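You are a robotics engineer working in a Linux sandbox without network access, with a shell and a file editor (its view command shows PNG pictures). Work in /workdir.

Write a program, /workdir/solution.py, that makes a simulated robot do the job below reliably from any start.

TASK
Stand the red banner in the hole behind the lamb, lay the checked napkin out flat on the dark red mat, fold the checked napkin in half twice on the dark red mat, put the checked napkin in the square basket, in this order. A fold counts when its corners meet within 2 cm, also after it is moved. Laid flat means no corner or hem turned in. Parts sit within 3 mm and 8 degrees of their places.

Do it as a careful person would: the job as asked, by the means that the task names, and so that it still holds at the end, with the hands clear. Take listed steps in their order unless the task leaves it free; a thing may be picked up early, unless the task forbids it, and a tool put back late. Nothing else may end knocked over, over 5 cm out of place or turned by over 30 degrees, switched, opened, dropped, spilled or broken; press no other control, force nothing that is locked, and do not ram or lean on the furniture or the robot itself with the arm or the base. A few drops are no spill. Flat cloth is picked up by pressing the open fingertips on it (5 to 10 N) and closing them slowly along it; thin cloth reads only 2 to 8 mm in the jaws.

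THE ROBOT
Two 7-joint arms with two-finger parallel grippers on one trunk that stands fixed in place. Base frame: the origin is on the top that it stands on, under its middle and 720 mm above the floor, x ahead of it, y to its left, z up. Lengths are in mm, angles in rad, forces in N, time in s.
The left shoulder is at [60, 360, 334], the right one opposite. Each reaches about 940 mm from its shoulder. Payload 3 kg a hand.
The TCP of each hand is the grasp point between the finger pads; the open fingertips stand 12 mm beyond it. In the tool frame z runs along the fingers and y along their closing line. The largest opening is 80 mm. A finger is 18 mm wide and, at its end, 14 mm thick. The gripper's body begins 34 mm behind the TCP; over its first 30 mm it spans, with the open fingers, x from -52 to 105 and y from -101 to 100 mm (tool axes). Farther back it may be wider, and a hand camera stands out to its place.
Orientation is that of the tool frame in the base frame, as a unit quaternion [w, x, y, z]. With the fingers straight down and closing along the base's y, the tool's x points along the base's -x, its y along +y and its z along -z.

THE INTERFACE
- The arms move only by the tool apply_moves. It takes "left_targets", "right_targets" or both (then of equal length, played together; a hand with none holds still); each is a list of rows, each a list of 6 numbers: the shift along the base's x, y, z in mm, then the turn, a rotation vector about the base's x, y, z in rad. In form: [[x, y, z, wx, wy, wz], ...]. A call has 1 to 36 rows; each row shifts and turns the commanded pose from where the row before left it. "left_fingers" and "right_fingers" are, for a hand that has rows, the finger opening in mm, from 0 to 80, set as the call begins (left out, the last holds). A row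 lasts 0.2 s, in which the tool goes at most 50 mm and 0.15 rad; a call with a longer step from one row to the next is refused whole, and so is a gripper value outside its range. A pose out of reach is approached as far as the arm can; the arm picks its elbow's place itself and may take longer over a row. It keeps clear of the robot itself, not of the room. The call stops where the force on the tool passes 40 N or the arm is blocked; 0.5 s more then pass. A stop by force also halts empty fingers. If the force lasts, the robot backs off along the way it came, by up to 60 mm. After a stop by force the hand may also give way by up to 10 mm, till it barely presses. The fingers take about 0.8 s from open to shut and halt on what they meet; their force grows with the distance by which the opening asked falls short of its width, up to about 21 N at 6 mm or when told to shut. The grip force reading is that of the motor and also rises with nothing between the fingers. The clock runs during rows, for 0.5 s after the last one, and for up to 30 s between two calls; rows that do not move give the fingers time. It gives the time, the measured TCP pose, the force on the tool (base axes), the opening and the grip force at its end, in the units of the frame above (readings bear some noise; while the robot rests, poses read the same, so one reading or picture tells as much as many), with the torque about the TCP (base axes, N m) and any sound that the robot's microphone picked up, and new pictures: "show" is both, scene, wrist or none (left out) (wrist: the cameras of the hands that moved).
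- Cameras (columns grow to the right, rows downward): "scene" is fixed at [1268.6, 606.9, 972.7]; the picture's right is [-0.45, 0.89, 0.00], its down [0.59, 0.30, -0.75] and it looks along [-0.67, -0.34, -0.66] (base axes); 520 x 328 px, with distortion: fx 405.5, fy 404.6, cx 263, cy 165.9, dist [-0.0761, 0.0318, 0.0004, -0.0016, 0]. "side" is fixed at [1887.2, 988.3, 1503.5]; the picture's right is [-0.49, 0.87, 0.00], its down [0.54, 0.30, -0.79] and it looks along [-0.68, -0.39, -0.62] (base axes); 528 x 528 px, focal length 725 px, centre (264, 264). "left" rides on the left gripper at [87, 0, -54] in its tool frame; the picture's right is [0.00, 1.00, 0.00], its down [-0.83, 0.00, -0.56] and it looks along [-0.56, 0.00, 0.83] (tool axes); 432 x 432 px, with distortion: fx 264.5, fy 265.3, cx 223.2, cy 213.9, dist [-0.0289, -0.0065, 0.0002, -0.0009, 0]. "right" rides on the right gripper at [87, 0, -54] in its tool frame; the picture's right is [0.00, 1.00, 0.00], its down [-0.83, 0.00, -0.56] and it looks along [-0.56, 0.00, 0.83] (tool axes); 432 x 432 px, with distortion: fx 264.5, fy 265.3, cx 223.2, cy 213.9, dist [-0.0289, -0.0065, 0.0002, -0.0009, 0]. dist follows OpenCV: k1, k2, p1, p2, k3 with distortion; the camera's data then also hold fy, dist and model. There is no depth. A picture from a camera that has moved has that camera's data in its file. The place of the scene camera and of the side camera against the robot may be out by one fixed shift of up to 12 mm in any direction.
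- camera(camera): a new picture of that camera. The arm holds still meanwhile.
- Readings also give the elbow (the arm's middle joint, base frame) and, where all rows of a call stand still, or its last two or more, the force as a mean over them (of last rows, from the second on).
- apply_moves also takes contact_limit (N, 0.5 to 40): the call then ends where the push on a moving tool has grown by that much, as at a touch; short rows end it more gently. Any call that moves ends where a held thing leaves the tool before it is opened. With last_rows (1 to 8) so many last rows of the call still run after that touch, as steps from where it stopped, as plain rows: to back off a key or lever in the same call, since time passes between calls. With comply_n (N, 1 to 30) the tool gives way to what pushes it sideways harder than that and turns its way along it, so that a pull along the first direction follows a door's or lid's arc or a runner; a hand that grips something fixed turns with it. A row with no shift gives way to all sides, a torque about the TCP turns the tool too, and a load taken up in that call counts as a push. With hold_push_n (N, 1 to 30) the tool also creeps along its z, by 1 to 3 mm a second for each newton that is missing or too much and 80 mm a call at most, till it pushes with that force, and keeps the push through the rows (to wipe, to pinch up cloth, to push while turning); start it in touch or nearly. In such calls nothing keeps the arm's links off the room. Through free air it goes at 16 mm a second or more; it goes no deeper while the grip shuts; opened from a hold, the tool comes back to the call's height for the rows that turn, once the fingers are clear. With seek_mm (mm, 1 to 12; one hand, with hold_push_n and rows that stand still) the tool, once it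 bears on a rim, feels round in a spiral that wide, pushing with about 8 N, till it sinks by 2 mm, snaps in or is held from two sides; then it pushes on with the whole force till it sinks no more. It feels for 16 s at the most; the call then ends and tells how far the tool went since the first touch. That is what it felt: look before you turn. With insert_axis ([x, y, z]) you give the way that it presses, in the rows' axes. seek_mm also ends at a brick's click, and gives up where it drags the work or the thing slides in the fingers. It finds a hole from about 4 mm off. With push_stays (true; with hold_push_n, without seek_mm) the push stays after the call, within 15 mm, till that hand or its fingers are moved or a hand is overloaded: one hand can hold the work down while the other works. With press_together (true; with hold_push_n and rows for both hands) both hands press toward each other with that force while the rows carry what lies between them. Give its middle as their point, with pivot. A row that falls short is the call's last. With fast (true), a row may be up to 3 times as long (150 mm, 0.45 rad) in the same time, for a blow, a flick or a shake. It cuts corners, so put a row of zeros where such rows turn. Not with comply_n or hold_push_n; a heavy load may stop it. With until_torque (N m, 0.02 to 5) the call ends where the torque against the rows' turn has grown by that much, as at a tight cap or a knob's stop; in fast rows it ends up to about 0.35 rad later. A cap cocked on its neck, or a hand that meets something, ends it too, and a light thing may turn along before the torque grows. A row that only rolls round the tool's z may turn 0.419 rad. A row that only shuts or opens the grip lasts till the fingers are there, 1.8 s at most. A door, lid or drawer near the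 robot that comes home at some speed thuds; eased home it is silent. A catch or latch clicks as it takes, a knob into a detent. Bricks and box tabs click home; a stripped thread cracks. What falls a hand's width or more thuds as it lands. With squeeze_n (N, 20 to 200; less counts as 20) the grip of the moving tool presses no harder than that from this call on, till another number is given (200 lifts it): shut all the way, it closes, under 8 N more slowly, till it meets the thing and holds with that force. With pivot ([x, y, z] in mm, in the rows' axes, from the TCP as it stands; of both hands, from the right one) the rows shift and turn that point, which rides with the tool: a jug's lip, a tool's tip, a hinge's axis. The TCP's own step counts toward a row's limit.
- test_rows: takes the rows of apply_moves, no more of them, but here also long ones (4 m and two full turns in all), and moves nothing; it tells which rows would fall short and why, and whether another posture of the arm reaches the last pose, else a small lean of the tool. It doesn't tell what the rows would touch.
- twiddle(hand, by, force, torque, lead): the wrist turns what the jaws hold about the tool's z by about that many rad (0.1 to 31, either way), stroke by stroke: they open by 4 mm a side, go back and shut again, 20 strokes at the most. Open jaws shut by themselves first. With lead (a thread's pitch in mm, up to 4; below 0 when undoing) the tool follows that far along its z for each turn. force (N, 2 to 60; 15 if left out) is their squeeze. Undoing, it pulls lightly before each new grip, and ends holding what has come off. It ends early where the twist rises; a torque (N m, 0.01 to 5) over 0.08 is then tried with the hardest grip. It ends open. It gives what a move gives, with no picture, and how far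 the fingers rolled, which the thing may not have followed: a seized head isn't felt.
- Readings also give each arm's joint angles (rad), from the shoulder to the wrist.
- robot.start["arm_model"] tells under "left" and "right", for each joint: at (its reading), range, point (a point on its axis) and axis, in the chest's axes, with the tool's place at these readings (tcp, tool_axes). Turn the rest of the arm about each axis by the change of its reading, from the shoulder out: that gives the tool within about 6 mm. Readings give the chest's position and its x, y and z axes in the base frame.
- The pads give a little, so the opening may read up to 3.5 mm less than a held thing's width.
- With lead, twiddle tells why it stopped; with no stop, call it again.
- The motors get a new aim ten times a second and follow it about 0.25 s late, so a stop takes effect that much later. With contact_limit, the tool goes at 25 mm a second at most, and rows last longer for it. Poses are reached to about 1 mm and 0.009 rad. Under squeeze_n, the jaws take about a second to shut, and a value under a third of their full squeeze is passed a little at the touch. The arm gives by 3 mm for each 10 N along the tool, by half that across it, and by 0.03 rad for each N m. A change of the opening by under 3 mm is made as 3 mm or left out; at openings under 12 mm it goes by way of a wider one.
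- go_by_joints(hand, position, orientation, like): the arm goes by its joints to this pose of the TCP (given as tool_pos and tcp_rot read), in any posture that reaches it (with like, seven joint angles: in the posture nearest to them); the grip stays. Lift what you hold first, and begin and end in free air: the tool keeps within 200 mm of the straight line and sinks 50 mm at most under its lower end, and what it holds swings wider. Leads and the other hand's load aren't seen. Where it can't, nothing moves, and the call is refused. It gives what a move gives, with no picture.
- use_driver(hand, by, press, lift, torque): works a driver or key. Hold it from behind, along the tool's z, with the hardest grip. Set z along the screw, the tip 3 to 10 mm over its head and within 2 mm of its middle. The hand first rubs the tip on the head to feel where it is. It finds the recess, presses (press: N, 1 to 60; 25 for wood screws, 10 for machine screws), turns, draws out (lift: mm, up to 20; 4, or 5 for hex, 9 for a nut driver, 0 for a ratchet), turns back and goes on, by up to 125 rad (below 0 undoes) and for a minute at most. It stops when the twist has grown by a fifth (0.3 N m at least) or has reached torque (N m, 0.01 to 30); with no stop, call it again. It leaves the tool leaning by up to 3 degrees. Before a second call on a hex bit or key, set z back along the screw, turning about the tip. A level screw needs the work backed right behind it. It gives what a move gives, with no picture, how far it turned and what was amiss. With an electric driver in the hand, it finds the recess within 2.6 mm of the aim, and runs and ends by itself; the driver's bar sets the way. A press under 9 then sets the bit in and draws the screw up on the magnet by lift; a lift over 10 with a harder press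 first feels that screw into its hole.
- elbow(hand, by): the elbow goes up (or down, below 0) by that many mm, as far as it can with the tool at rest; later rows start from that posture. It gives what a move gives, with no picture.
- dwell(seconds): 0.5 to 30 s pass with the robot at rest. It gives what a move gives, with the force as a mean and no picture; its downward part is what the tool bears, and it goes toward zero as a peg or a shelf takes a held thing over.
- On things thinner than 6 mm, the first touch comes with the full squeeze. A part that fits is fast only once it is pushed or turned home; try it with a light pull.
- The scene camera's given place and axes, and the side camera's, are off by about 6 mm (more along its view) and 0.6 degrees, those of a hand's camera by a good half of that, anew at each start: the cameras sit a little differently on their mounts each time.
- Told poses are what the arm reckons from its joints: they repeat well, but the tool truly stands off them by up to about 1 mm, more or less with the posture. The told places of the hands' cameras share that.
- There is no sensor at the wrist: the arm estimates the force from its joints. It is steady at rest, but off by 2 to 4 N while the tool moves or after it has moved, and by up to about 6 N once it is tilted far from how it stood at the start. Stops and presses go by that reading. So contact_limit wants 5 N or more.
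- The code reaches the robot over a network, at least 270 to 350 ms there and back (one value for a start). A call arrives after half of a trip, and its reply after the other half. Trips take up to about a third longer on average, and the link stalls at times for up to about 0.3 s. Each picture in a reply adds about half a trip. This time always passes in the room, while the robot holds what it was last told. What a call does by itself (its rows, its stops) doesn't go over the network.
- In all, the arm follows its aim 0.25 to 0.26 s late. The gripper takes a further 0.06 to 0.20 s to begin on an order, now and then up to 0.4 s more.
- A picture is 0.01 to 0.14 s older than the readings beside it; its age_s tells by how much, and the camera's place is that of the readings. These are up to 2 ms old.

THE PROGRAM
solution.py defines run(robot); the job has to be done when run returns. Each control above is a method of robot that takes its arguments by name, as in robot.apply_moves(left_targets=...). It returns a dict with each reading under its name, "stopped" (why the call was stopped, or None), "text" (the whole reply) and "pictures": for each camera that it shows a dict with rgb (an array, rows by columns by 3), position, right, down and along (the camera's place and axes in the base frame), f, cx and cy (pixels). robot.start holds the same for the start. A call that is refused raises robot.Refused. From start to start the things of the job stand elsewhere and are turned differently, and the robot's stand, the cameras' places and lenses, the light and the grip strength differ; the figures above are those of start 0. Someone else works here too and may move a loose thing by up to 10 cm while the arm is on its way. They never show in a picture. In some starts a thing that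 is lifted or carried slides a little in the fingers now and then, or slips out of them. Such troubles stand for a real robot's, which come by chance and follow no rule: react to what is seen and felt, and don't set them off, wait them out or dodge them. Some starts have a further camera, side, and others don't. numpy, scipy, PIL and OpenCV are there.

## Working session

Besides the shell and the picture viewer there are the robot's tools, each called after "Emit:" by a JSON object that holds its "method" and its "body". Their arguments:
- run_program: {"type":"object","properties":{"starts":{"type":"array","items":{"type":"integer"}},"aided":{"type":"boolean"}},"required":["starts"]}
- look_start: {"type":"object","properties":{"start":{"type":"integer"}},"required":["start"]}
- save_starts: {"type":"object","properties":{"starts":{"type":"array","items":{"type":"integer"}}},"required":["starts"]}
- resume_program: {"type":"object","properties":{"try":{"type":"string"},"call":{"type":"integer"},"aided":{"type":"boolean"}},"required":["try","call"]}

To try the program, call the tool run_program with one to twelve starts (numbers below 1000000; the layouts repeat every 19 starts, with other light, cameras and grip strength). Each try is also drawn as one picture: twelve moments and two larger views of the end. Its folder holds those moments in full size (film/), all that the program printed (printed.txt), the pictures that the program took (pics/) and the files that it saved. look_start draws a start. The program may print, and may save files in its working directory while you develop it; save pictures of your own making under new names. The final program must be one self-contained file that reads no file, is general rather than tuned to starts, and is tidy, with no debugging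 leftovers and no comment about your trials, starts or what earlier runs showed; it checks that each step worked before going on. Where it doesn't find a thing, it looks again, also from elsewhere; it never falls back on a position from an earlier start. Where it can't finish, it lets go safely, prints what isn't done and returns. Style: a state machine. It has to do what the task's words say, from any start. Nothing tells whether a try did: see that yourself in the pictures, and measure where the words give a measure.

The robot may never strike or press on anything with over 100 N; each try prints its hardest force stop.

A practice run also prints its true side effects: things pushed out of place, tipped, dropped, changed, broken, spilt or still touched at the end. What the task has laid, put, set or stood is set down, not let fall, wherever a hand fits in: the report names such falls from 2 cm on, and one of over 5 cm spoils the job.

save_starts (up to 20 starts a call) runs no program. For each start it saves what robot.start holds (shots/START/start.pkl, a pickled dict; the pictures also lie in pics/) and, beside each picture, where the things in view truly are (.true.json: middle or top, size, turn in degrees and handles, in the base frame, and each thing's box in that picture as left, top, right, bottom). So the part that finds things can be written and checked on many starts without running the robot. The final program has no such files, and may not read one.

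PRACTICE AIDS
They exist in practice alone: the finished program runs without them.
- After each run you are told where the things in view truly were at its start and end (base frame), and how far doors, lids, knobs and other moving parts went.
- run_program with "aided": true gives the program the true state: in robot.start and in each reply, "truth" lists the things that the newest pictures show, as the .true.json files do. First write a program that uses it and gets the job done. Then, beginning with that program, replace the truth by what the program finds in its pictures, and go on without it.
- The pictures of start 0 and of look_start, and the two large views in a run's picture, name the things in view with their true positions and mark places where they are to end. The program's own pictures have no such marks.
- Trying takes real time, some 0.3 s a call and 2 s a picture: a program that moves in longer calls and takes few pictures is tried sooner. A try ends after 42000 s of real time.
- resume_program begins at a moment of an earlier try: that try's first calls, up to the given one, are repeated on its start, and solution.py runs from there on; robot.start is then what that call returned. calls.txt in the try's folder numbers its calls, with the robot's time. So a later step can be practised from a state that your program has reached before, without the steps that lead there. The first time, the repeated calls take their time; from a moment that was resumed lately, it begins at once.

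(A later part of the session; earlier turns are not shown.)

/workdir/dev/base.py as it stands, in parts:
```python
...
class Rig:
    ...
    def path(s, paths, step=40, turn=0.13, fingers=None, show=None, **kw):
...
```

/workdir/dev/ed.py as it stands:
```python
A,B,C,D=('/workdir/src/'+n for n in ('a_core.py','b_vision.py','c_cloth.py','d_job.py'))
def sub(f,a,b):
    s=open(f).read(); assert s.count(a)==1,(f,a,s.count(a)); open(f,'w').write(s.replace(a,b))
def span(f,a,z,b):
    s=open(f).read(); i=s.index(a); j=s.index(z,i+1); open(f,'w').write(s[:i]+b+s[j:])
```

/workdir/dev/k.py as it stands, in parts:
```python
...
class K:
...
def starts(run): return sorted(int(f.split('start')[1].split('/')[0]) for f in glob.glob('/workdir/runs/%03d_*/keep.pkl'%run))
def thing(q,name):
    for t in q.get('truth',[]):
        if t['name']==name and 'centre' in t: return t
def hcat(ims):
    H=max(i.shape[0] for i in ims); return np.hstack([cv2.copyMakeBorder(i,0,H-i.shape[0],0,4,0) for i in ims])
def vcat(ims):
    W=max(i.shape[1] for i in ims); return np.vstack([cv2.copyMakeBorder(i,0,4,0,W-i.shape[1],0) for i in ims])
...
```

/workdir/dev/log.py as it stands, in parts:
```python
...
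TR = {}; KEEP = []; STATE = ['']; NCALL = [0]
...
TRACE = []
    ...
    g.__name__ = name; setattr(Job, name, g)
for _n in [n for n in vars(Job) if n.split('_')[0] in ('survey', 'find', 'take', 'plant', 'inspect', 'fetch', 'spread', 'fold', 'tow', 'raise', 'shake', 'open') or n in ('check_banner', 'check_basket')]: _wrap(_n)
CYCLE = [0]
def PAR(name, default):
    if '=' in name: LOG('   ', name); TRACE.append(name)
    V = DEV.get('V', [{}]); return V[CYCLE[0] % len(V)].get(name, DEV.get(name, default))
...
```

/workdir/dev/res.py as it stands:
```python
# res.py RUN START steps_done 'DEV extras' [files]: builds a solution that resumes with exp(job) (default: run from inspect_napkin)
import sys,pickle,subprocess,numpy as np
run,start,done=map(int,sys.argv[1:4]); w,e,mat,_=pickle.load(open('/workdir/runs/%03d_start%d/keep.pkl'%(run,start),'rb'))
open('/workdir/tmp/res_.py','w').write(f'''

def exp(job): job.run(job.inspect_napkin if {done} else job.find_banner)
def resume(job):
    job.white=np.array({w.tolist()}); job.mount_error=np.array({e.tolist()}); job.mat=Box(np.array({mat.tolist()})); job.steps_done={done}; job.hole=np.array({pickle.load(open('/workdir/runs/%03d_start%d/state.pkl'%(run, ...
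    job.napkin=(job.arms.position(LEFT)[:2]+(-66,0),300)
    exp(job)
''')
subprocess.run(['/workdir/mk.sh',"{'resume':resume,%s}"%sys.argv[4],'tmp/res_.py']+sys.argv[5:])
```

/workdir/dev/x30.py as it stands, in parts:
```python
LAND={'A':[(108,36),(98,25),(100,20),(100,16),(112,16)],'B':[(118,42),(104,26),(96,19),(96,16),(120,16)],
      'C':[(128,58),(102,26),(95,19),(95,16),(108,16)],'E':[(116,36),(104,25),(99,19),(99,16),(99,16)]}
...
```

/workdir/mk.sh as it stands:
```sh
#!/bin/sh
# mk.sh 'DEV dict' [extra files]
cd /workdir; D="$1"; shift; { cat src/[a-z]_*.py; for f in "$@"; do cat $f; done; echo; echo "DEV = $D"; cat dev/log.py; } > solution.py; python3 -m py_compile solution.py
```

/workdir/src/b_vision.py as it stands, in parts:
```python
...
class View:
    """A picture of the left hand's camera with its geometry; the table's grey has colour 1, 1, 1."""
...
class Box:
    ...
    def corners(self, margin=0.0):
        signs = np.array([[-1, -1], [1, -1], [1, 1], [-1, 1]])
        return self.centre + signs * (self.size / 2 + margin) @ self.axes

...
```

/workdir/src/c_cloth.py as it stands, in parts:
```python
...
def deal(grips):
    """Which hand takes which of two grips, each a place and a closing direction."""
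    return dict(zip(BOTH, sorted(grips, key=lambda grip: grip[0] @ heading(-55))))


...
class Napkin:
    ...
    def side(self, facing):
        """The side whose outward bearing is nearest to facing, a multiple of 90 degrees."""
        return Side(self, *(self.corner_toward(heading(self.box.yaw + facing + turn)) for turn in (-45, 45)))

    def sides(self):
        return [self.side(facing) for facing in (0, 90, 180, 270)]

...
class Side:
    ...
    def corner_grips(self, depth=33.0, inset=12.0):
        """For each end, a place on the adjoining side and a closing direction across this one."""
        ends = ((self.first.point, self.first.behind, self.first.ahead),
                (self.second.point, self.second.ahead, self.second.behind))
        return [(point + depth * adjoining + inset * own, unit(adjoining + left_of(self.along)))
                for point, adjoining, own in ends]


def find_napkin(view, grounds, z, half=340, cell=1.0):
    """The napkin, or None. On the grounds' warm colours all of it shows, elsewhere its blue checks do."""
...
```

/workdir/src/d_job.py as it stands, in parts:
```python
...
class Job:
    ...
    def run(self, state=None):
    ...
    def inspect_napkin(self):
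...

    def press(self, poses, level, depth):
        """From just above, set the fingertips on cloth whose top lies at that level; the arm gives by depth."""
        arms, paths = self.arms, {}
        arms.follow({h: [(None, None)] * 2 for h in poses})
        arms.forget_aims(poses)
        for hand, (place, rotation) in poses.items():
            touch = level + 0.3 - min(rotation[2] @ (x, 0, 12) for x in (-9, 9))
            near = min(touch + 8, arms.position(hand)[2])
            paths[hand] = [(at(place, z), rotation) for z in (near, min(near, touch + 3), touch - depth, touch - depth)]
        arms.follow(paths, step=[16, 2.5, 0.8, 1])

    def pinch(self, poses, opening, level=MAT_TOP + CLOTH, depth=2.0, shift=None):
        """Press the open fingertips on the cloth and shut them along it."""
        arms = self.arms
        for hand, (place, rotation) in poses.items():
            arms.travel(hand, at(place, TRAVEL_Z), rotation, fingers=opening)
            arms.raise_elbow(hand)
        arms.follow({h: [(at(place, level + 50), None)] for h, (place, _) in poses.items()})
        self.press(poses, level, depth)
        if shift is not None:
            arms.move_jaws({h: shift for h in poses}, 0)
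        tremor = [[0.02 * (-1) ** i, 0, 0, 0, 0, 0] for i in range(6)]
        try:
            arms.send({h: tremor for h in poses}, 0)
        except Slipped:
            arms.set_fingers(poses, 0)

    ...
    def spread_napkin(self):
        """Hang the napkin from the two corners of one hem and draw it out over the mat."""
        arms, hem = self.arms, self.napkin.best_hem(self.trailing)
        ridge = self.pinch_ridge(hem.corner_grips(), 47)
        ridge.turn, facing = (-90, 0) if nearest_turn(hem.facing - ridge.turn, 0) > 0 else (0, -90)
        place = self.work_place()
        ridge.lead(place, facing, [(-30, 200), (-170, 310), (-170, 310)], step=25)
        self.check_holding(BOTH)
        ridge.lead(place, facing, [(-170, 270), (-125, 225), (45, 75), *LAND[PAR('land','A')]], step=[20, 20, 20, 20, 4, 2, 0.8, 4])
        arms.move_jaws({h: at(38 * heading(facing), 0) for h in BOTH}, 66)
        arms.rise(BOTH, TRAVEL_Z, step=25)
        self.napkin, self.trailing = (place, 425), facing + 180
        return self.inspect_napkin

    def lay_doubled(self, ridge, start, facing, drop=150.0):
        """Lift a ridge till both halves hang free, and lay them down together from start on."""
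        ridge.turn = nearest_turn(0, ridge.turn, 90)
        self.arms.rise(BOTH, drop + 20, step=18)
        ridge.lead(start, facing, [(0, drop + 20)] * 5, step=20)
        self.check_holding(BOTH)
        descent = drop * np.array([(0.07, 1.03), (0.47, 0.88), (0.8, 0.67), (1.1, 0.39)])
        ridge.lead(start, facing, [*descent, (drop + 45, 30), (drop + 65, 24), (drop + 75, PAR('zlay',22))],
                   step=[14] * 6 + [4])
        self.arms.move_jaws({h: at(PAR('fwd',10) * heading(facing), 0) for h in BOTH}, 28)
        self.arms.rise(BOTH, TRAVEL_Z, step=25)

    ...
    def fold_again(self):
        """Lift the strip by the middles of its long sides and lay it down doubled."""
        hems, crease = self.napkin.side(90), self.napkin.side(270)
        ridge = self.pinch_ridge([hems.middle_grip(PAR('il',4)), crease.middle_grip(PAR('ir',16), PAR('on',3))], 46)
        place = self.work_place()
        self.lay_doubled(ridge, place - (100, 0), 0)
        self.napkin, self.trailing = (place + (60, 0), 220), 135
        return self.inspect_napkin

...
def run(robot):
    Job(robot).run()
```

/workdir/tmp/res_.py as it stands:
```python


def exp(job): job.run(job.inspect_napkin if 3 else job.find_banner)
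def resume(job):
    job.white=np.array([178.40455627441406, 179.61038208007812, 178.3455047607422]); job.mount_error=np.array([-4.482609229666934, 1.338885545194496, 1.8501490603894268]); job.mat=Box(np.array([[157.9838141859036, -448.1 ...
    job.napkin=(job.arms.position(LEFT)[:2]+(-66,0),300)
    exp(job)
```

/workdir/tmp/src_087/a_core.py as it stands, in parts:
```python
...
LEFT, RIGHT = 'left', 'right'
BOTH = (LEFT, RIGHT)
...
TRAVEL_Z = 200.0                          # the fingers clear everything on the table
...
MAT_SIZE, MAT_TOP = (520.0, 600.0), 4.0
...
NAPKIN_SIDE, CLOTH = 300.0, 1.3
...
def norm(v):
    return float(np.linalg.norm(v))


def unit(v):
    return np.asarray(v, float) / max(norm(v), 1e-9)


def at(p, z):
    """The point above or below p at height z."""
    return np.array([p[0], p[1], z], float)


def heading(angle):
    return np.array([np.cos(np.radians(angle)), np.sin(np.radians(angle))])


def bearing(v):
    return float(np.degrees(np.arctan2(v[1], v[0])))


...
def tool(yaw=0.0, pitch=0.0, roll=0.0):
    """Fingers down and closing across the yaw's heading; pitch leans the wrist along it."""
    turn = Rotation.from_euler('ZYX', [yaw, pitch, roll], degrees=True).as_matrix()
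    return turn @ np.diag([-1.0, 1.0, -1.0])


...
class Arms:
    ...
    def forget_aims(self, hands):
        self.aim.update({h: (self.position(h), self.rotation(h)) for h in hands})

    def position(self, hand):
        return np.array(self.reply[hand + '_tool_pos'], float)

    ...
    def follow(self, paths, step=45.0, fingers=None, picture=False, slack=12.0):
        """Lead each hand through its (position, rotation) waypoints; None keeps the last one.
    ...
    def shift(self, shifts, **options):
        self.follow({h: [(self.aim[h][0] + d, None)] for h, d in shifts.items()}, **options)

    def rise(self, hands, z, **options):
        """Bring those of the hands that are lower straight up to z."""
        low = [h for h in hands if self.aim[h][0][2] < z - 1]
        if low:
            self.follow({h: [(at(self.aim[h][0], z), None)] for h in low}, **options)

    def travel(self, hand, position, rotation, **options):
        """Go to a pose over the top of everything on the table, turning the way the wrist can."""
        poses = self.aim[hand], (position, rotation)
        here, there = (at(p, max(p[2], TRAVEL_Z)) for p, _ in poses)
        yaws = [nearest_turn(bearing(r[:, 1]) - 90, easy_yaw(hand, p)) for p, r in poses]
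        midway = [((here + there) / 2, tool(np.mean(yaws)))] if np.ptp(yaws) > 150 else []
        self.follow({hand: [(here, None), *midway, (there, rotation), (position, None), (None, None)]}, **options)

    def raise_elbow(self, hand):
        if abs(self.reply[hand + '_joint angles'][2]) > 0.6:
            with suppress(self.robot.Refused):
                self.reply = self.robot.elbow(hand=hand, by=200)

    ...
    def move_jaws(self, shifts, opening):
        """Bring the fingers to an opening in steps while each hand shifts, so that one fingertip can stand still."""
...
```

View /workdir/tmp/m.png

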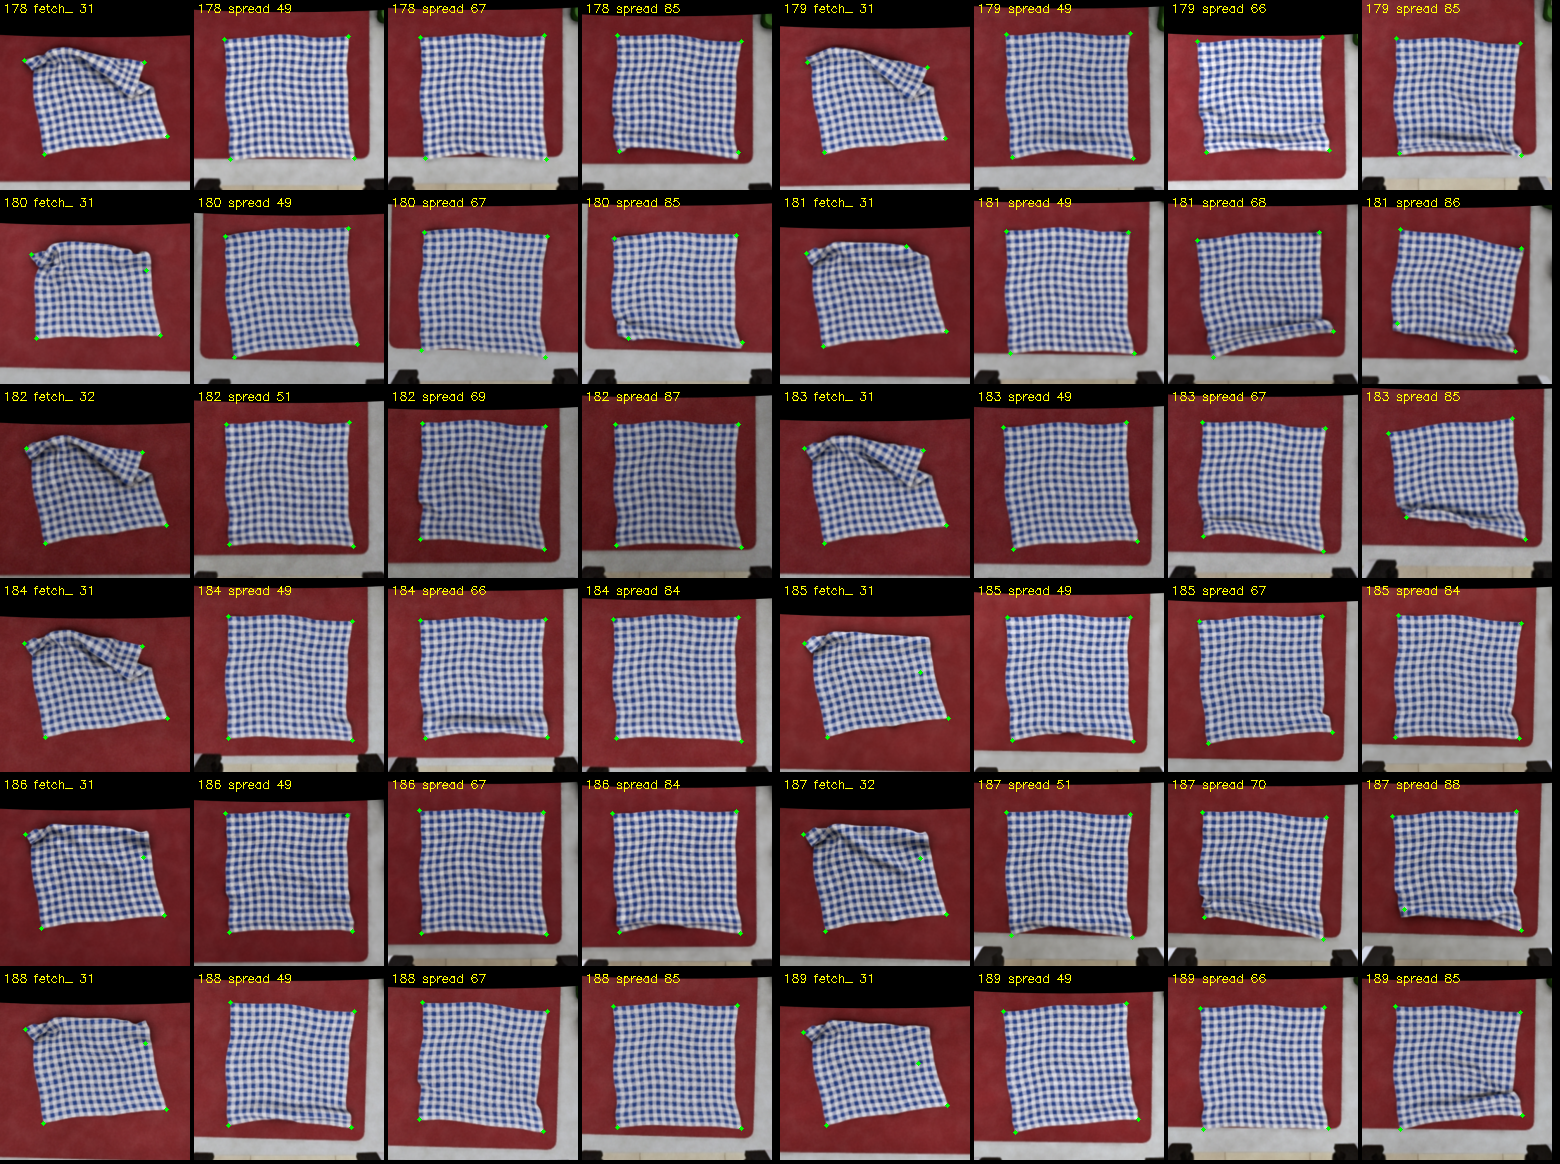

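```bash
cd /workdir; cp -r src tmp/src_095; cd dev; PYTHONPATH=. python3 - <<'E'
from ed import *
sub(D,"*LAND[PAR('land','A')]], step=[20, 20, 20, 20, 4, 2, 0.8, 4])","(108, 36), (98, 25), (100, 20), (100, 16), (112, 16)],\n                   step=[20, 20, 20, 20, 4, 2, 0.8, 4])")
sub(D,"PAR('ir',16)","PAR('ir',22)")
span(D,"    def press(self","        if shift is not None:",'''    def press(self, poses, opening, level=MAT_TOP + CLOTH, depth=2.0):
        """Set the open fingertips on cloth whose top lies at that level; the arm gives by depth."""
        arms, paths, touch = self.arms, {}, {}
        for hand, (place, rotation) in poses.items():
            if norm(arms.aim[hand][0][:2] - place) > 30:
                arms.travel(hand, at(place, TRAVEL_Z), rotation, fingers=opening)
                arms.raise_elbow(hand)
        arms.follow({h: [(at(place, level + 50), rotation)] * 3 for h, (place, rotation) in poses.items()}, fingers=opening)
        arms.forget_aims(poses)
        for hand, (place, rotation) in poses.items():
            z = touch[hand] = level + 0.3 - min(rotation[2] @ (x, 0, 12) for x in (-9, 9))
            paths[hand] = [(at(place, z + above), rotation) for above in (8, 3, -depth, -depth)]
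        try:
            arms.follow(paths, step=[16, 2.5, 0.8, 1])
        except Setback:
            if any(norm(arms.position(h) - at(poses[h][0], touch[h])) > 3 for h in poses):
                raise

    def pinch(self, poses, opening, level=MAT_TOP + CLOTH, depth=2.0):
        """Press the open fingertips on the cloth and shut them along it."""
        arms = self.arms
        self.press(poses, opening, level, depth)
''')
sub(D,'''        if shift is not None:
            arms.move_jaws({h: shift for h in poses}, 0)
''','')
sub(D,'''    def lay_doubled(self''','''    def smooth_napkin(self):
        """Set a fingertip on each corner of the hem that was laid last, and draw the cloth taut."""
        facing = self.trailing + 180
        hem = self.napkin.side(facing)
        slack = [max(NAPKIN_SIDE - self.napkin.side(facing + turn).length, 0) for turn in (-90, 90)]
        strokes = [(length + PAR('so',10)) * heading(self.napkin.box.yaw + facing) + apart * hem.along
                   for length, apart in zip(slack, (-PAR('sa',6), PAR('sa',6)))]
        grips = deal([(*grip, stroke) for grip, stroke in zip(hem.corner_grips(PAR('sd',-12)), strokes)])
        across = bearing(grips[RIGHT][0] - grips[LEFT][0])
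        self.press({hand: (grips[hand][0], tool(across + turn)) for hand, turn in zip(BOTH, (0, 180))}, 30)
        self.arms.shift({hand: at(grips[hand][2], 0) for hand in BOTH}, step=2)
        self.arms.rise(BOTH, TRAVEL_Z, step=25)
        return self.inspect_napkin

    def lay_doubled(self''')
E
cd ..; sed -i "s/'shake', 'open')/'shake', 'open', 'smooth', 'tidy')/" dev/log.py
cat > dev/x31.py <<'E'

def exp(job):
    job.trailing=180; job.napkin=(np.array([470,-30]),425); job.inspect_napkin(); job.smooth_napkin(); job.inspect_napkin()
E
cat dev/res.py | head -3 >/dev/null; python3 dev/res.py 95 179 1 "" dev/x31.py
```

```text
(no output)
```

Emit:
{"method": "resume_program", "body": {"try": "095_start179", "call": 49, "aided": true}}

```text
start 179: the program ran to its end; ended at 179 s after 9 calls; force stops 0; side effects: none; picture: runs/096_start179/film.png
truly, at the start (base frame, mm): plaster lamb middle [288.0, 199.0, 40.0], turned 172.0 degrees; easter banner middle [464.0, 207.0, 73.0], turned -57.0 degrees; checked napkin middle [599.0, 322.0, 11.0], its own corners [[504.0, 440.0, 1.0], [507.0, 224.0, 1.0], [690.0, 192.0, 1.0], [683.0, 427.0, 1.0]], 48% lying open; dark red mat top [413.0, -155.0, 4.0], turned -89.0 degrees; square basket top [361.0, 413.0, 5.0], turned -90.0 degrees; white egg middle [546.0, 742.0, 71.0], turned 0.0 degrees; dark red mat middle [413.0, -155.0, 2.0], turned -89.0 degrees; square basket middle [361.0, 413.0, 15.0], turned -90.0 degrees; white egg middle [494.0, 794.0, 71.0], turned 0.0 degrees; dye bowl middle [290.0, 750.0, 80.0], turned 0.0 degrees; banner block middle [449.0, 230.0, 12.0], turned -57.0 degrees; boiled egg tray middle [520.0, 820.0, 50.0], turned 90.0 degrees; white egg middle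 [546.0, 846.0, 71.0], turned 0.0 degrees
truly, at the end (base frame, mm): plaster lamb middle [288.0, 199.0, 40.0], turned 172.0 degrees; easter banner middle [356.0, 179.0, 71.0], turned -31.0 degrees; checked napkin middle [510.0, -52.0, 5.0], its own corners [[664.0, 108.0, 5.0], [364.0, 97.0, 5.0], [364.0, -201.0, 5.0], [661.0, -194.0, 5.0]], 100% lying open; dark red mat top [413.0, -155.0, 4.0], turned -89.0 degrees; square basket top [361.0, 413.0, 5.0], turned -90.0 degrees; small t-shirt middle [369.0, -584.0, 52.0], its own corners (two of the hem, then the upper outer ends) [[479.0, -559.0, 55.0], [476.0, -634.0, 49.0], [397.0, -651.0, 51.0], [400.0, -521.0, 52.0]], the middle of its top edge [480.0, -582.0, 51.0], 29% lying open; folded t-shirt middle [376.0, -582.0, 31.0], turned -89.0 degrees; folded t-shirt middle [387.0, -589.0, 10.0], turned -91.0 degrees; dark red mat middle [413.0, -155.0, 2.0], turned -89.0 degrees; banner block middle [448.0, 229.0, 12.0], turned -56.0 degrees
[0.98] smoo [1.00] t=179 real 24
```

Emit:
{"method": "resume_program", "body": {"try": "095_start179", "call": 66, "aided": true}}

```text
start 179: the program ran to its end; ended at 241 s after 10 calls; force stops 1, the hardest at 54 N; side effects: none; picture: runs/097_start179/film.png
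truly, at the start (base frame, mm): plaster lamb middle [288.0, 199.0, 40.0], turned 172.0 degrees; easter banner middle [464.0, 207.0, 73.0], turned -57.0 degrees; checked napkin middle [599.0, 322.0, 11.0], its own corners [[504.0, 440.0, 1.0], [507.0, 224.0, 1.0], [690.0, 192.0, 1.0], [683.0, 427.0, 1.0]], 48% lying open; dark red mat top [413.0, -155.0, 4.0], turned -89.0 degrees; square basket top [361.0, 413.0, 5.0], turned -90.0 degrees; white egg middle [546.0, 742.0, 71.0], turned 0.0 degrees; dark red mat middle [413.0, -155.0, 2.0], turned -89.0 degrees; square basket middle [361.0, 413.0, 15.0], turned -90.0 degrees; white egg middle [494.0, 794.0, 71.0], turned 0.0 degrees; dye bowl middle [290.0, 750.0, 80.0], turned 0.0 degrees; banner block middle [449.0, 230.0, 12.0], turned -57.0 degrees; boiled egg tray middle [520.0, 820.0, 50.0], turned 90.0 degrees; white egg middle [546.0, 846.0, 71.0], turned 0.0 degrees
truly, at the end (base frame, mm): plaster lamb middle [288.0, 199.0, 40.0], turned 172.0 degrees; easter banner middle [356.0, 179.0, 71.0], turned -31.0 degrees; checked napkin middle [489.0, -57.0, 5.0], its own corners [[635.0, 110.0, 5.0], [337.0, 86.0, 5.0], [349.0, -211.0, 5.0], [645.0, -193.0, 5.0]], 100% lying open; dark red mat top [413.0, -155.0, 4.0], turned -89.0 degrees; square basket top [361.0, 413.0, 5.0], turned -90.0 degrees; small t-shirt middle [369.0, -584.0, 52.0], its own corners (two of the hem, then the upper outer ends) [[479.0, -559.0, 55.0], [476.0, -634.0, 49.0], [397.0, -651.0, 51.0], [400.0, -521.0, 52.0]], the middle of its top edge [480.0, -582.0, 51.0], 29% lying open; folded t-shirt middle [376.0, -582.0, 31.0], turned -89.0 degrees; folded t-shirt middle [387.0, -589.0, 10.0], turned -91.0 degrees; dark red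 mat middle [413.0, -155.0, 2.0], turned -89.0 degrees; banner block middle [448.0, 229.0, 12.0], turned -56.0 degrees
[0.92] smoo [1.00] t=241 real 33
```

```bash
cd /workdir; python3 dev/res.py 95 181 1 "" dev/x31.py
```

```text
(no output)
```

Emit:
{"method": "resume_program", "body": {"try": "095_start181", "call": 68, "aided": true}}

```text
start 181: the program ran to its end; ended at 238 s after 9 calls; force stops 0; side effects: none; picture: runs/098_start181/film.png
truly, at the start (base frame, mm): plaster lamb middle [241.0, 214.0, 40.0], turned 162.0 degrees; easter banner middle [447.0, 212.0, 73.0], turned -98.0 degrees; checked napkin middle [599.0, 322.0, 11.0], its own corners [[504.0, 440.0, 1.0], [507.0, 224.0, 1.0], [690.0, 192.0, 1.0], [683.0, 427.0, 1.0]], 48% lying open; dark red mat top [405.0, -152.0, 4.0], turned -91.0 degrees; square basket top [361.0, 413.0, 5.0], turned -90.0 degrees; square basket middle [361.0, 413.0, 15.0], turned -90.0 degrees; dye bowl middle [290.0, 750.0, 80.0], turned 0.0 degrees; white egg middle [546.0, 742.0, 71.0], turned 0.0 degrees; white egg middle [494.0, 794.0, 71.0], turned 0.0 degrees; banner block middle [451.0, 239.0, 12.0], turned -98.0 degrees; dark red mat middle [405.0, -152.0, 2.0], turned -91.0 degrees; boiled egg tray middle [520.0, 820.0, 50.0], turned 90.0 degrees
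truly, at the end (base frame, mm): plaster lamb middle [242.0, 215.0, 40.0], turned 162.0 degrees; easter banner middle [304.0, 182.0, 71.0], turned -44.0 degrees; checked napkin middle [545.0, -47.0, 5.0], its own corners [[684.0, 125.0, 1.0], [393.0, 85.0, 19.0], [417.0, -209.0, 10.0], [702.0, -175.0, 1.0]], 99% lying open; dark red mat top [405.0, -152.0, 4.0], turned -91.0 degrees; square basket top [361.0, 413.0, 5.0], turned -90.0 degrees; small t-shirt middle [369.0, -584.0, 52.0], its own corners (two of the hem, then the upper outer ends) [[479.0, -559.0, 55.0], [476.0, -634.0, 49.0], [397.0, -651.0, 51.0], [400.0, -521.0, 52.0]], the middle of its top edge [480.0, -582.0, 51.0], 29% lying open; folded t-shirt middle [376.0, -582.0, 31.0], turned -89.0 degrees; folded t-shirt middle [387.0, -589.0, 10.0], turned -91.0 degrees; dark red mat middle [405.0, -152.0, 2.0], turned -91.0 degrees; banner block middle [449.0, 238.0, 12.0], turned -97.0 degrees
[0.90] smoo [0.99] t=238 real 39
```

```bash
cd /workdir; cat > dev/ivs.sh <<'E'
#!/bin/sh
# ivs.sh size run...: inspections of several runs side by side
cd /workdir; S=$1; shift; for r in "$@"; do python3 dev/iv.py $r $S; cp tmp/m.png tmp/m_$r.png; done
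python3 - "$@" <<'P'
import sys; sys.path.insert(0,'dev')
from k import *
ims=[cv2.imread('tmp/m_%s.png'%r) for r in sys.argv[1:]]; rows=[[]]
for im in ims:
    if sum(i.shape[1] for i in rows[-1])+im.shape[1]>1560: rows.append([])
    rows[-1].append(im)
cv2.imwrite('tmp/m.png',vcat([hcat(r) for r in rows if r]))
P
E
chmod +x dev/ivs.sh; dev/ivs.sh 230 96 97 98; cut -c1-170 runs/096*/log.txt | grep -v nap
```

```text
  #1 t150 l [536.0, -29.1, 304.7] F[2, 0, -1] w80.0 
      plaster lamb [288.0, 199.0, 40.0] 172.0 0 [0.0, 80.0]
      easter banner [356.0, 179.0, 71.0] -31.0 3 [1.0, 141.0]
      dark red mat [413.0, -155.0, 2.0] -89.0 0 [0.0, 4.0]
      banner block [448.0, 229.0, 12.0] -56.0 0 [0.0, 24.0]
   seen share 0.944 box [306. 309.] sides [(295, 23, 87), (301, 12, 72), (300, 8, 84), (300, 8, 89)] corners [[658.0, -191.0], [659.0, 104.0], [357.0, 94.0], [358.0, -205
  #2 t155 l [668.2, 93.9, 200.7] F[1, -1, -1] w30.2 
  #3 t160 r [667.2, -177.7, 199.1] F[0, 0, 2] w30.0 
  #4 t162 l [669.1, 93.7, 55.1] F[2, -2, 0] w30.2 | r [667.7, -177.7, 54.5] F[-1, -1, 2] w30.0 
  #5 t165 l [668.4, 93.1, 18.0] F[1, -1, 4] w30.2 | r [667.2, -177.8, 17.7] F[-2, -2, 7] w30.2 
  #6 t167 l [677.4, 98.2, 18.2] F[1, -1, 4] w30.5 | r [676.7, -182.8, 17.6] F[-3, 0, 6] w30.2 
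  #7 t170 l [677.7, 99.4, 201.1] F[1, -1, 1] w30.2 | r [677.0, -183.4, 200.4] F[0, -1, 0] w30.0 
  #8 t174 r [479.4, -480.5, 301.0] F[1, 2, 0] w30.0 
  #9 t179 l [569.1, -51.1, 314.4] F[2, 0, 0] w80.0 
   seen share 0.968 box [304. 312.] sides [(304, 9, 87), (297, 11, 80), (297, 7, 84), (299, 8, 90)] corners [[665.0, -196.0], [662.0, 108.0], [366.0, 95.0], [366.0, -202.
```

View /workdir/tmp/m.png

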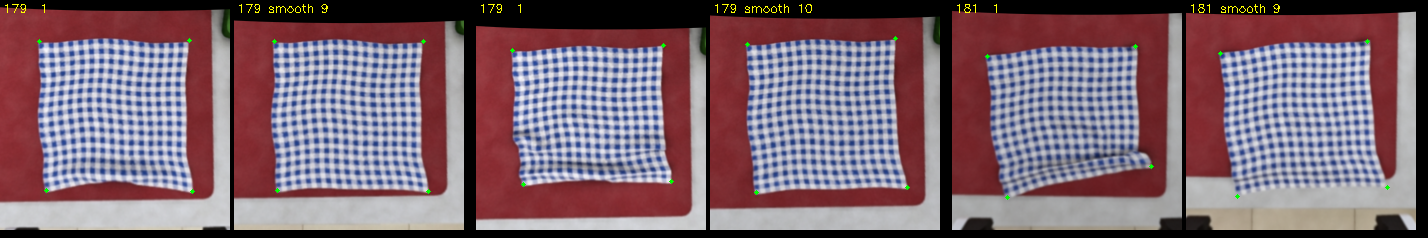

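```bash
cd /workdir; for d in runs/088_start* runs/087_start15*; do awk '/== spread/{f=1} f&&/nap /{n=$0} f&&/seen share/{print n; exit}' $d/log.txt | cut -c1-90; done; grep -B1 -A1 "40 N" runs/097*/log.txt | cut -c1-200; grep -h "passed its limit" runs/0[789]*/log.txt | cut -c1-150 | tail -20
```

```text
      nap 625,108,5 337,98,16 333,-199,5 627,-193,5 top16 open1.00 d01,23,03,12,02,13=[288
      nap 628,112,5 334,102,16 333,-196,11 626,-185,5 top19 open1.00 d01,23,03,12,02,13=[2
      nap 627,111,5 331,99,6 335,-198,5 627,-191,5 top11 open1.00 d01,23,03,12,02,13=[296,
      nap 630,114,5 333,107,5 333,-194,5 627,-182,5 top11 open1.00 d01,23,03,12,02,13=[297
      nap 627,107,5 334,95,5 341,-205,12 631,-191,5 top14 open0.99 d01,23,03,12,02,13=[293
      nap 632,114,5 335,105,5 336,-195,5 627,-186,5 top12 open0.99 d01,23,03,12,02,13=[297
      nap 627,116,5 332,105,5 337,-195,5 631,-183,5 top12 open1.00 d01,23,03,12,02,13=[295
      nap 626,103,5 331,94,5 336,-207,5 629,-194,5 top13 open1.00 d01,23,03,12,02,13=[295,
      nap 627,112,5 331,96,5 339,-203,5 634,-188,5 top12 open0.99 d01,23,03,12,02,13=[296,
      nap 627,113,5 331,91,5 346,-207,5 639,-186,5 top12 open1.00 d01,23,03,12,02,13=[297,
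      nap 629,121,5 330,115,6 333,-182,5 628,-170,5 top21 open0.98 d01,23,03,12,02,13=[299
      nap 624,117,5 329,108,5 330,-191,5 626,-180,5 top12 open0.99 d01,23,03,12,02,13=[295
      nap 640,106,5 352,95,24 335,-192,5 624,-194,5 top24 open0.99 d01,23,03,12,02,13=[289
      nap 626,107,5 331,98,5 334,-200,5 626,-190,5 top12 open0.99 d01,23,03,12,02,13=[295,
      nap 628,109,5 330,102,11 334,-197,5 628,-180,5 top21 open0.99 d01,23,03,12,02,13=[29
      nap 629,119,5 331,115,9 334,-184,5 628,-175,5 top19 open1.00 d01,23,03,12,02,13=[298
      nap 626,108,5 330,98,5 332,-200,5 628,-190,5 top13 open1.00 d01,23,03,12,02,13=[296,
  #72 t218 l [355.0, 18.0, 18.5] F[1, 2, 2] w47.1 | r [618.3, 75.4, 18.1] F[-1, -1, 1] w46.7 stopped in row 12 (left hand): the force on the tool pass
  #120 t355 l [475.8, 6.8, 16.8] F[-1, 0, 1] w17.6 stopped in row 1 (left hand): the force on the tool passed its limit at 45 N (the readings are from
  #11 t188 l [343.2, 94.2, 17.6] F[-2, 3, 3] w0.0 stopped in row 1 (left hand): the force on the tool passed its limit at 56 N (the readings are from 
  #87 t263 l [487.2, -10.9, 16.4] F[2, 0, 1] w7.9 stopped in row 1 (left hand): the force on the tool passed its limit at 40 N (the readings are from 
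  #123 t372 l [486.4, 23.3, 15.7] F[0, 2, 0] w11.7 stopped in row 1 (left hand): the force on the tool passed its limit at 40 N (the readings are from
  #89 t271 l [487.5, 11.4, 16.2] F[0, 1, -1] w80.1 stopped in row 10 (left hand): the force on the tool passed its limit at 40 N (the readings are fro
  #29 t370 l [301.9, 349.9, 41.6] F[-1, -1, 4] w55.9 stopped in row 4 (left hand): the force on the tool passed its limit at 54 N (the readings are fr
  #60 t187 l [571.2, 89.5, 18.5] F[1, -1, -1] w15.2 | r [571.3, -185.0, 17.9] F[-1, 1, 2] w16.0 stopped in row 2 (right hand): the force on the tool p
  #121 t372 l [474.8, -0.1, 16.5] F[0, 0, 1] w79.8 stopped in row 10 (left hand): the force on the tool passed its limit at 40 N (the readings are fro
```

```bash
cd /workdir; cat dev/k.py; for d in runs/0[78]*_start*; do awk -v d=$d '/== spread/{f=1} /== fold|== shake|== open|== fetch/{f=0} f&&/nap /{n=$0} f&&/seen share/{print d, n; f=0}' $d/log.txt 2>/dev/null; done | awk '{split($4,a,","); split($5,b,","); split($3,c,","); split($6,e,","); printf "%s/%s ", a[3], b[3]; if (c[3]>8||e[3]>8) printf "(!) "}'; echo; python3 dev/iv.py 87:155,165 300 1:5
```

```text
import pickle,glob,sys
for f in sorted(glob.glob('/workdir/src/[a-z]_*.py')): exec(open(f).read())
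np.set_printoptions(precision=1,suppress=True,linewidth=200)
class K:
    def __init__(s,run,start):
        s.white,s.err,mat,s.keep=pickle.load(open('/workdir/runs/%03d_start%d/keep.pkl'%(run,start),'rb')); s.mat=None if mat is None else Box(mat)
    def reps(s,state): return [q for n,st,q in s.keep if st==state and 'left' in q['pictures']]
    def views(s,state): return [View(q,s.white,s.err) for q in s.reps(state)]
    def call(s,c): return [View(q,s.white,s.err) for n,st,q in s.keep if n==c][0]
def starts(run): return sorted(int(f.split('start')[1].split('/')[0]) for f in glob.glob('/workdir/runs/%03d_*/keep.pkl'%run))
def thing(q,name):
    for t in q.get('truth',[]):
        if t['name']==name and 'centre' in t: return t
def hcat(ims):
    H=max(i.shape[0] for i in ims); return np.hstack([cv2.copyMakeBorder(i,0,H-i.shape[0],0,4,0) for i in ims])
def vcat(ims):
    W=max(i.shape[1] for i in ims); return np.vstack([cv2.copyMakeBorder(i,0,4,0,W-i.shape[1],0) for i in ims])
def u8(rgb,t=None):
    im=np.ascontiguousarray(np.clip(rgb*160,0,255).astype(np.uint8)[...,::-1])
    if t is not None: cv2.putText(im,str(t),(3,14),0,0.5,(0,255,255),1)
    return im
def sheet(ims,cols,k=1,out='/workdir/tmp/m.png'):
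    im=vcat([hcat(ims[i:i+cols]) for i in range(0,len(ims),cols)]); cv2.imwrite(out,cv2.resize(im,None,fx=k,fy=k,interpolation=cv2.INTER_AREA if k<1 else cv2.INTER_CUBIC))
/ / / / / / / / / / 5/6 5/7 5/7 6/5 5/5 10/5 (!) 15/5 (!) 16/5 29/5 (!) 5/12 (!) 5/5 5/6 11/5 11/7 9/5 13/5 18/6 5/5 5/5 5/5 5/5 7/7 5/5 5/5 5/5 9/14 7/5 12/10 5/5 6/5 6/5 6/5 19/5 5/5 5/5 5/5 25/11 17/5 22/5 5/5 5/5 24/5 5/5 11/5 6/5 7/5 9/5 8/5 8/5 5/5 5/5 8/5 7/5 5/9 5/5 5/5 26/5 16/5 16/11 14/6 6/5 5/5 5/12 5/5 5/5 5/5 5/5 5/5 6/5 6/5 6/5 
```

View /workdir/tmp/m.png

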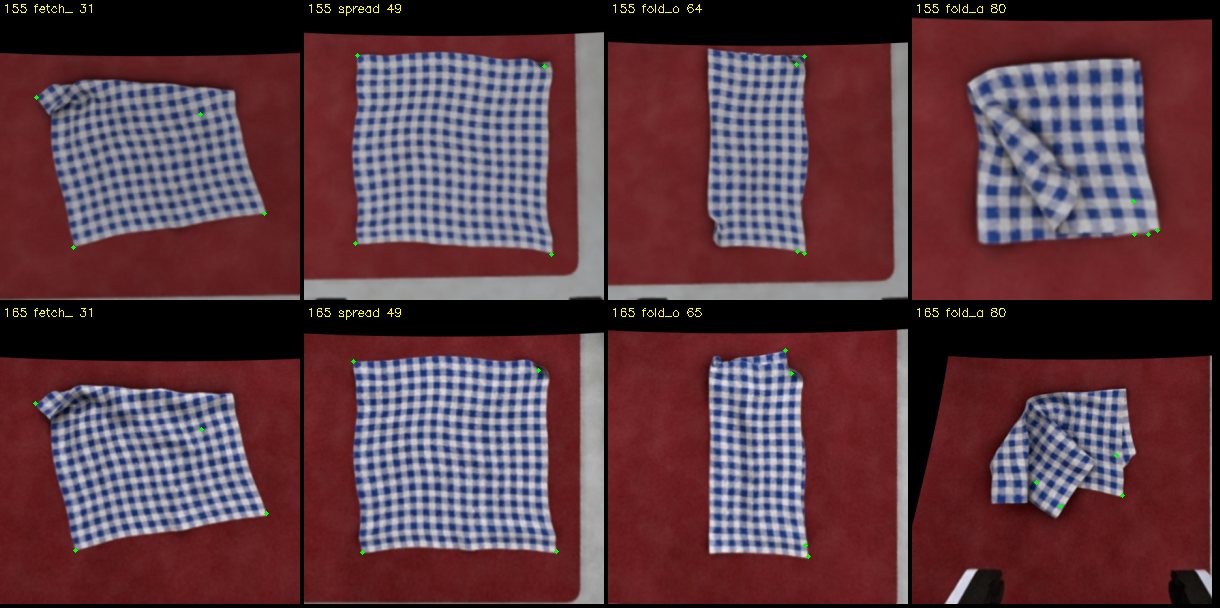

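```bash
cd /workdir; cat > dev/x32.py <<'E'

def exp(job):
    arms=job.arms
    job.trailing=180; job.napkin=(np.array([470,-30]),425); job.inspect_napkin()
    def z1():
        C=TR['checked napkin']['own_corners']; TRACE.append('%d,%d,%d'%tuple(C[1]))
    z1()
    tip=job.napkin.box.corners()[3]+(2,-10); out=heading(135)
    for z in (19.3,16.3):
        arms.travel(RIGHT,at(tip-50*out,50),tool(90),fingers=0)
        if z>18: arms.follow({RIGHT:[(at(tip-50*out,z+4),None),(at(tip-45*out,z),None),(at(tip-4*out,z),None),(at(tip,60),None)]},step=[10,3,4,15],picture=True)
        else: arms.follow({RIGHT:[(at(tip-50*out,25),None),(at(tip-16*out,20),None),(at(tip-16*out,z),None),(at(tip-12*out,z),None),(at(tip-12*out,60),None)]},step=[10,4,0.8,1,15],picture=True)
        z1()
    job.inspect_napkin(); z1()
E
python3 dev/res.py 87 155 1 "" dev/x32.py
```

```text
(no output)
```

Emit:
{"method": "resume_program", "body": {"try": "087_start155", "call": 49, "aided": true}}

```text
start 155: the program ran to its end; ended at 168 s after 7 calls; force stops 0; side effects: none; picture: runs/099_start155/film.png
truly, at the start (base frame, mm): plaster lamb middle [225.0, 224.0, 40.0], turned 161.0 degrees; easter banner middle [430.0, 217.0, 73.0], turned -98.0 degrees; checked napkin middle [599.0, 322.0, 11.0], its own corners [[504.0, 440.0, 1.0], [507.0, 224.0, 1.0], [690.0, 192.0, 1.0], [683.0, 427.0, 1.0]], 48% lying open; dark red mat top [419.0, -157.0, 4.0], turned -89.0 degrees; square basket top [361.0, 413.0, 5.0], turned -90.0 degrees; dye bowl middle [290.0, 750.0, 80.0], turned 0.0 degrees; square basket middle [361.0, 413.0, 15.0], turned -90.0 degrees; white egg middle [546.0, 742.0, 71.0], turned 0.0 degrees; white egg middle [494.0, 794.0, 71.0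], turned 0.0 degrees; banner block middle [433.0, 244.0, 12.0], turned -98.0 degrees; boiled egg tray middle [520.0, 820.0, 50.0], turned 90.0 degrees; dark red mat middle [419.0, -157.0, 2.0], turned -89.0 degrees; white egg middle [546.0, 846.0, 71.0], turned 0.0 degrees
truly, at the end (base frame, mm): plaster lamb middle [225.0, 224.0, 40.0], turned 161.0 degrees; easter banner middle [290.0, 195.0, 71.0], turned -35.0 degrees; checked napkin middle [482.0, -47.0, 5.0], its own corners [[640.0, 106.0, 5.0], [345.0, 106.0, 15.0], [335.0, -192.0, 5.0], [624.0, -194.0, 5.0]], 100% lying open; dark red mat top [419.0, -157.0, 4.0], turned -89.0 degrees; square basket top [361.0, 413.0, 5.0], turned -90.0 degrees; small t-shirt middle [369.0, -584.0, 52.0], its own corners (two of the hem, then the upper outer ends) [[479.0, -559.0, 55.0], [476.0, -634.0, 49.0], [397.0, -651.0, 51.0], [400.0, -521.0, 52.0]], the middle of its top edge [480.0, -582.0, 51.0], 29% lying open; folded t-shirt middle [376.0, -582.0, 31.0], turned -89.0 degrees; folded t-shirt middle [387.0, -589.0, 10.0], turned -91.0 degrees; dark red mat middle [419.0, -157.0, 2.0], turned -89.0 degrees; banner block middle [434.0, 244.0, 12.0], turned -98.0 degrees
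[0.99] 352,95,24 347,103,18 345,106,15 [1.00] 345,106,15 t=167 real 30
```

```bash
cd /workdir; python3 dev/res.py 87 165 1 "" dev/x32.py
```

```text
(no output)
```

Emit:
{"method": "resume_program", "body": {"try": "087_start165", "call": 49, "aided": true}}

```text
start 165: the program ran to its end; ended at 169 s after 7 calls; force stops 0; side effects: none; picture: runs/100_start165/film.png
truly, at the start (base frame, mm): plaster lamb middle [285.0, 226.0, 40.0], turned -171.0 degrees; easter banner middle [445.0, 206.0, 73.0], turned -69.0 degrees; checked napkin middle [599.0, 322.0, 11.0], its own corners [[504.0, 440.0, 1.0], [507.0, 224.0, 1.0], [690.0, 192.0, 1.0], [683.0, 427.0, 1.0]], 48% lying open; dark red mat top [447.0, -157.0, 4.0], turned -90.0 degrees; square basket top [361.0, 413.0, 5.0], turned -90.0 degrees; dark red mat middle [447.0, -157.0, 2.0], turned -90.0 degrees; square basket middle [361.0, 413.0, 15.0], turned -90.0 degrees; white egg middle [546.0, 742.0, 71.0], turned 0.0 degrees; banner block middle [435.0, 232.0, 12.0], turned -69.0 degrees; dye bowl middle [290.0, 750.0, 80.0], turned 0.0 degrees; boiled egg tray middle [520.0, 820.0, 50.0], turned 90.0 degrees
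truly, at the end (base frame, mm): plaster lamb middle [285.0, 226.0, 40.0], turned -171.0 degrees; easter banner middle [355.0, 223.0, 71.0], turned -23.0 degrees; checked napkin middle [478.0, -53.0, 5.0], its own corners [[629.0, 106.0, 5.0], [334.0, 93.0, 17.0], [336.0, -206.0, 5.0], [630.0, -192.0, 5.0]], 100% lying open; dark red mat top [447.0, -157.0, 4.0], turned -90.0 degrees; square basket top [361.0, 413.0, 5.0], turned -90.0 degrees; small t-shirt middle [369.0, -584.0, 52.0], its own corners (two of the hem, then the upper outer ends) [[479.0, -559.0, 55.0], [476.0, -634.0, 49.0], [397.0, -651.0, 51.0], [400.0, -521.0, 52.0]], the middle of its top edge [480.0, -582.0, 51.0], 29% lying open; folded t-shirt middle [376.0, -582.0, 31.0], turned -89.0 degrees; folded t-shirt middle [387.0, -589.0, 10.0], turned -91.0 degrees; dark red mat middle [447.0, -157.0, 2.0], turned -90.0 degrees; banner block middle [435.0, 231.0, 12.0], turned -69.0 degrees
[1.00] 350,78,26 336,91,19 334,93,17 [1.00] 334,93,17 t=169 real 32
```

```bash
cd /workdir/dev; cat > bl.py <<'E'
from k import *
out=[]
for run in range(78,96):
  for s in starts(run):
    k=K(run,s)
    for n,st,q in k.keep:
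        t=thing(q,'checked napkin')
        if st!='inspect_napkin' or not t or t['lies_open']<0.975: continue
        N=find_napkin(View(q,k.white,k.err),[k.mat],5.3)
        if not N or not N.whole: continue
        C=np.array(t['own_corners'])
        for S in N.sides():
            c=S.first; o=N.outline
            A,B=(o[(c.index+g*np.arange(22,70))%len(o)] for g in (1,-1)); a,b=(unit(m[24:].mean(0)-m[:24].mean(0)) for m in (A,B))
            meet=A.mean(0)+a*np.linalg.solve(np.c_[a,-b],B.mean(0)-A.mean(0))[0]
            i=np.argmin(np.linalg.norm(C[:,:2]-c.point,axis=1))
            d=-unit(a+b)
            out.append((i,C[i,2],meet@d-(o@d).max(),run,s,n))
out=np.array(out); print(len(out)//4)
for i in range(4):
    o=out[out[:,0]==i]; print(i,'flat',np.percentile(o[o[:,1]<10,2],[0,50,90,100]),' '.join('%d:%.0f'%(z,b) for _,z,b,*r in sorted(o[o[:,1]>=10].tolist())))
E
python3 bl.py
```

```text
70
0 flat [ 1.6  5.8  7.9 17.8] 
1 flat [1.2 3.  4.4 5.4] 11:2 11:2 12:2 13:1 15:2 16:1 16:2 16:2 16:3 17:1 17:3 18:2 19:-1 22:4 24:8 26:16
2 flat [-0.2  2.1  3.6  5.8] 10:-0 11:1 11:2 11:2 12:-1 14:2 16:-1 16:0
3 flat [ 2.   5.8  7.5 10.2] 
```

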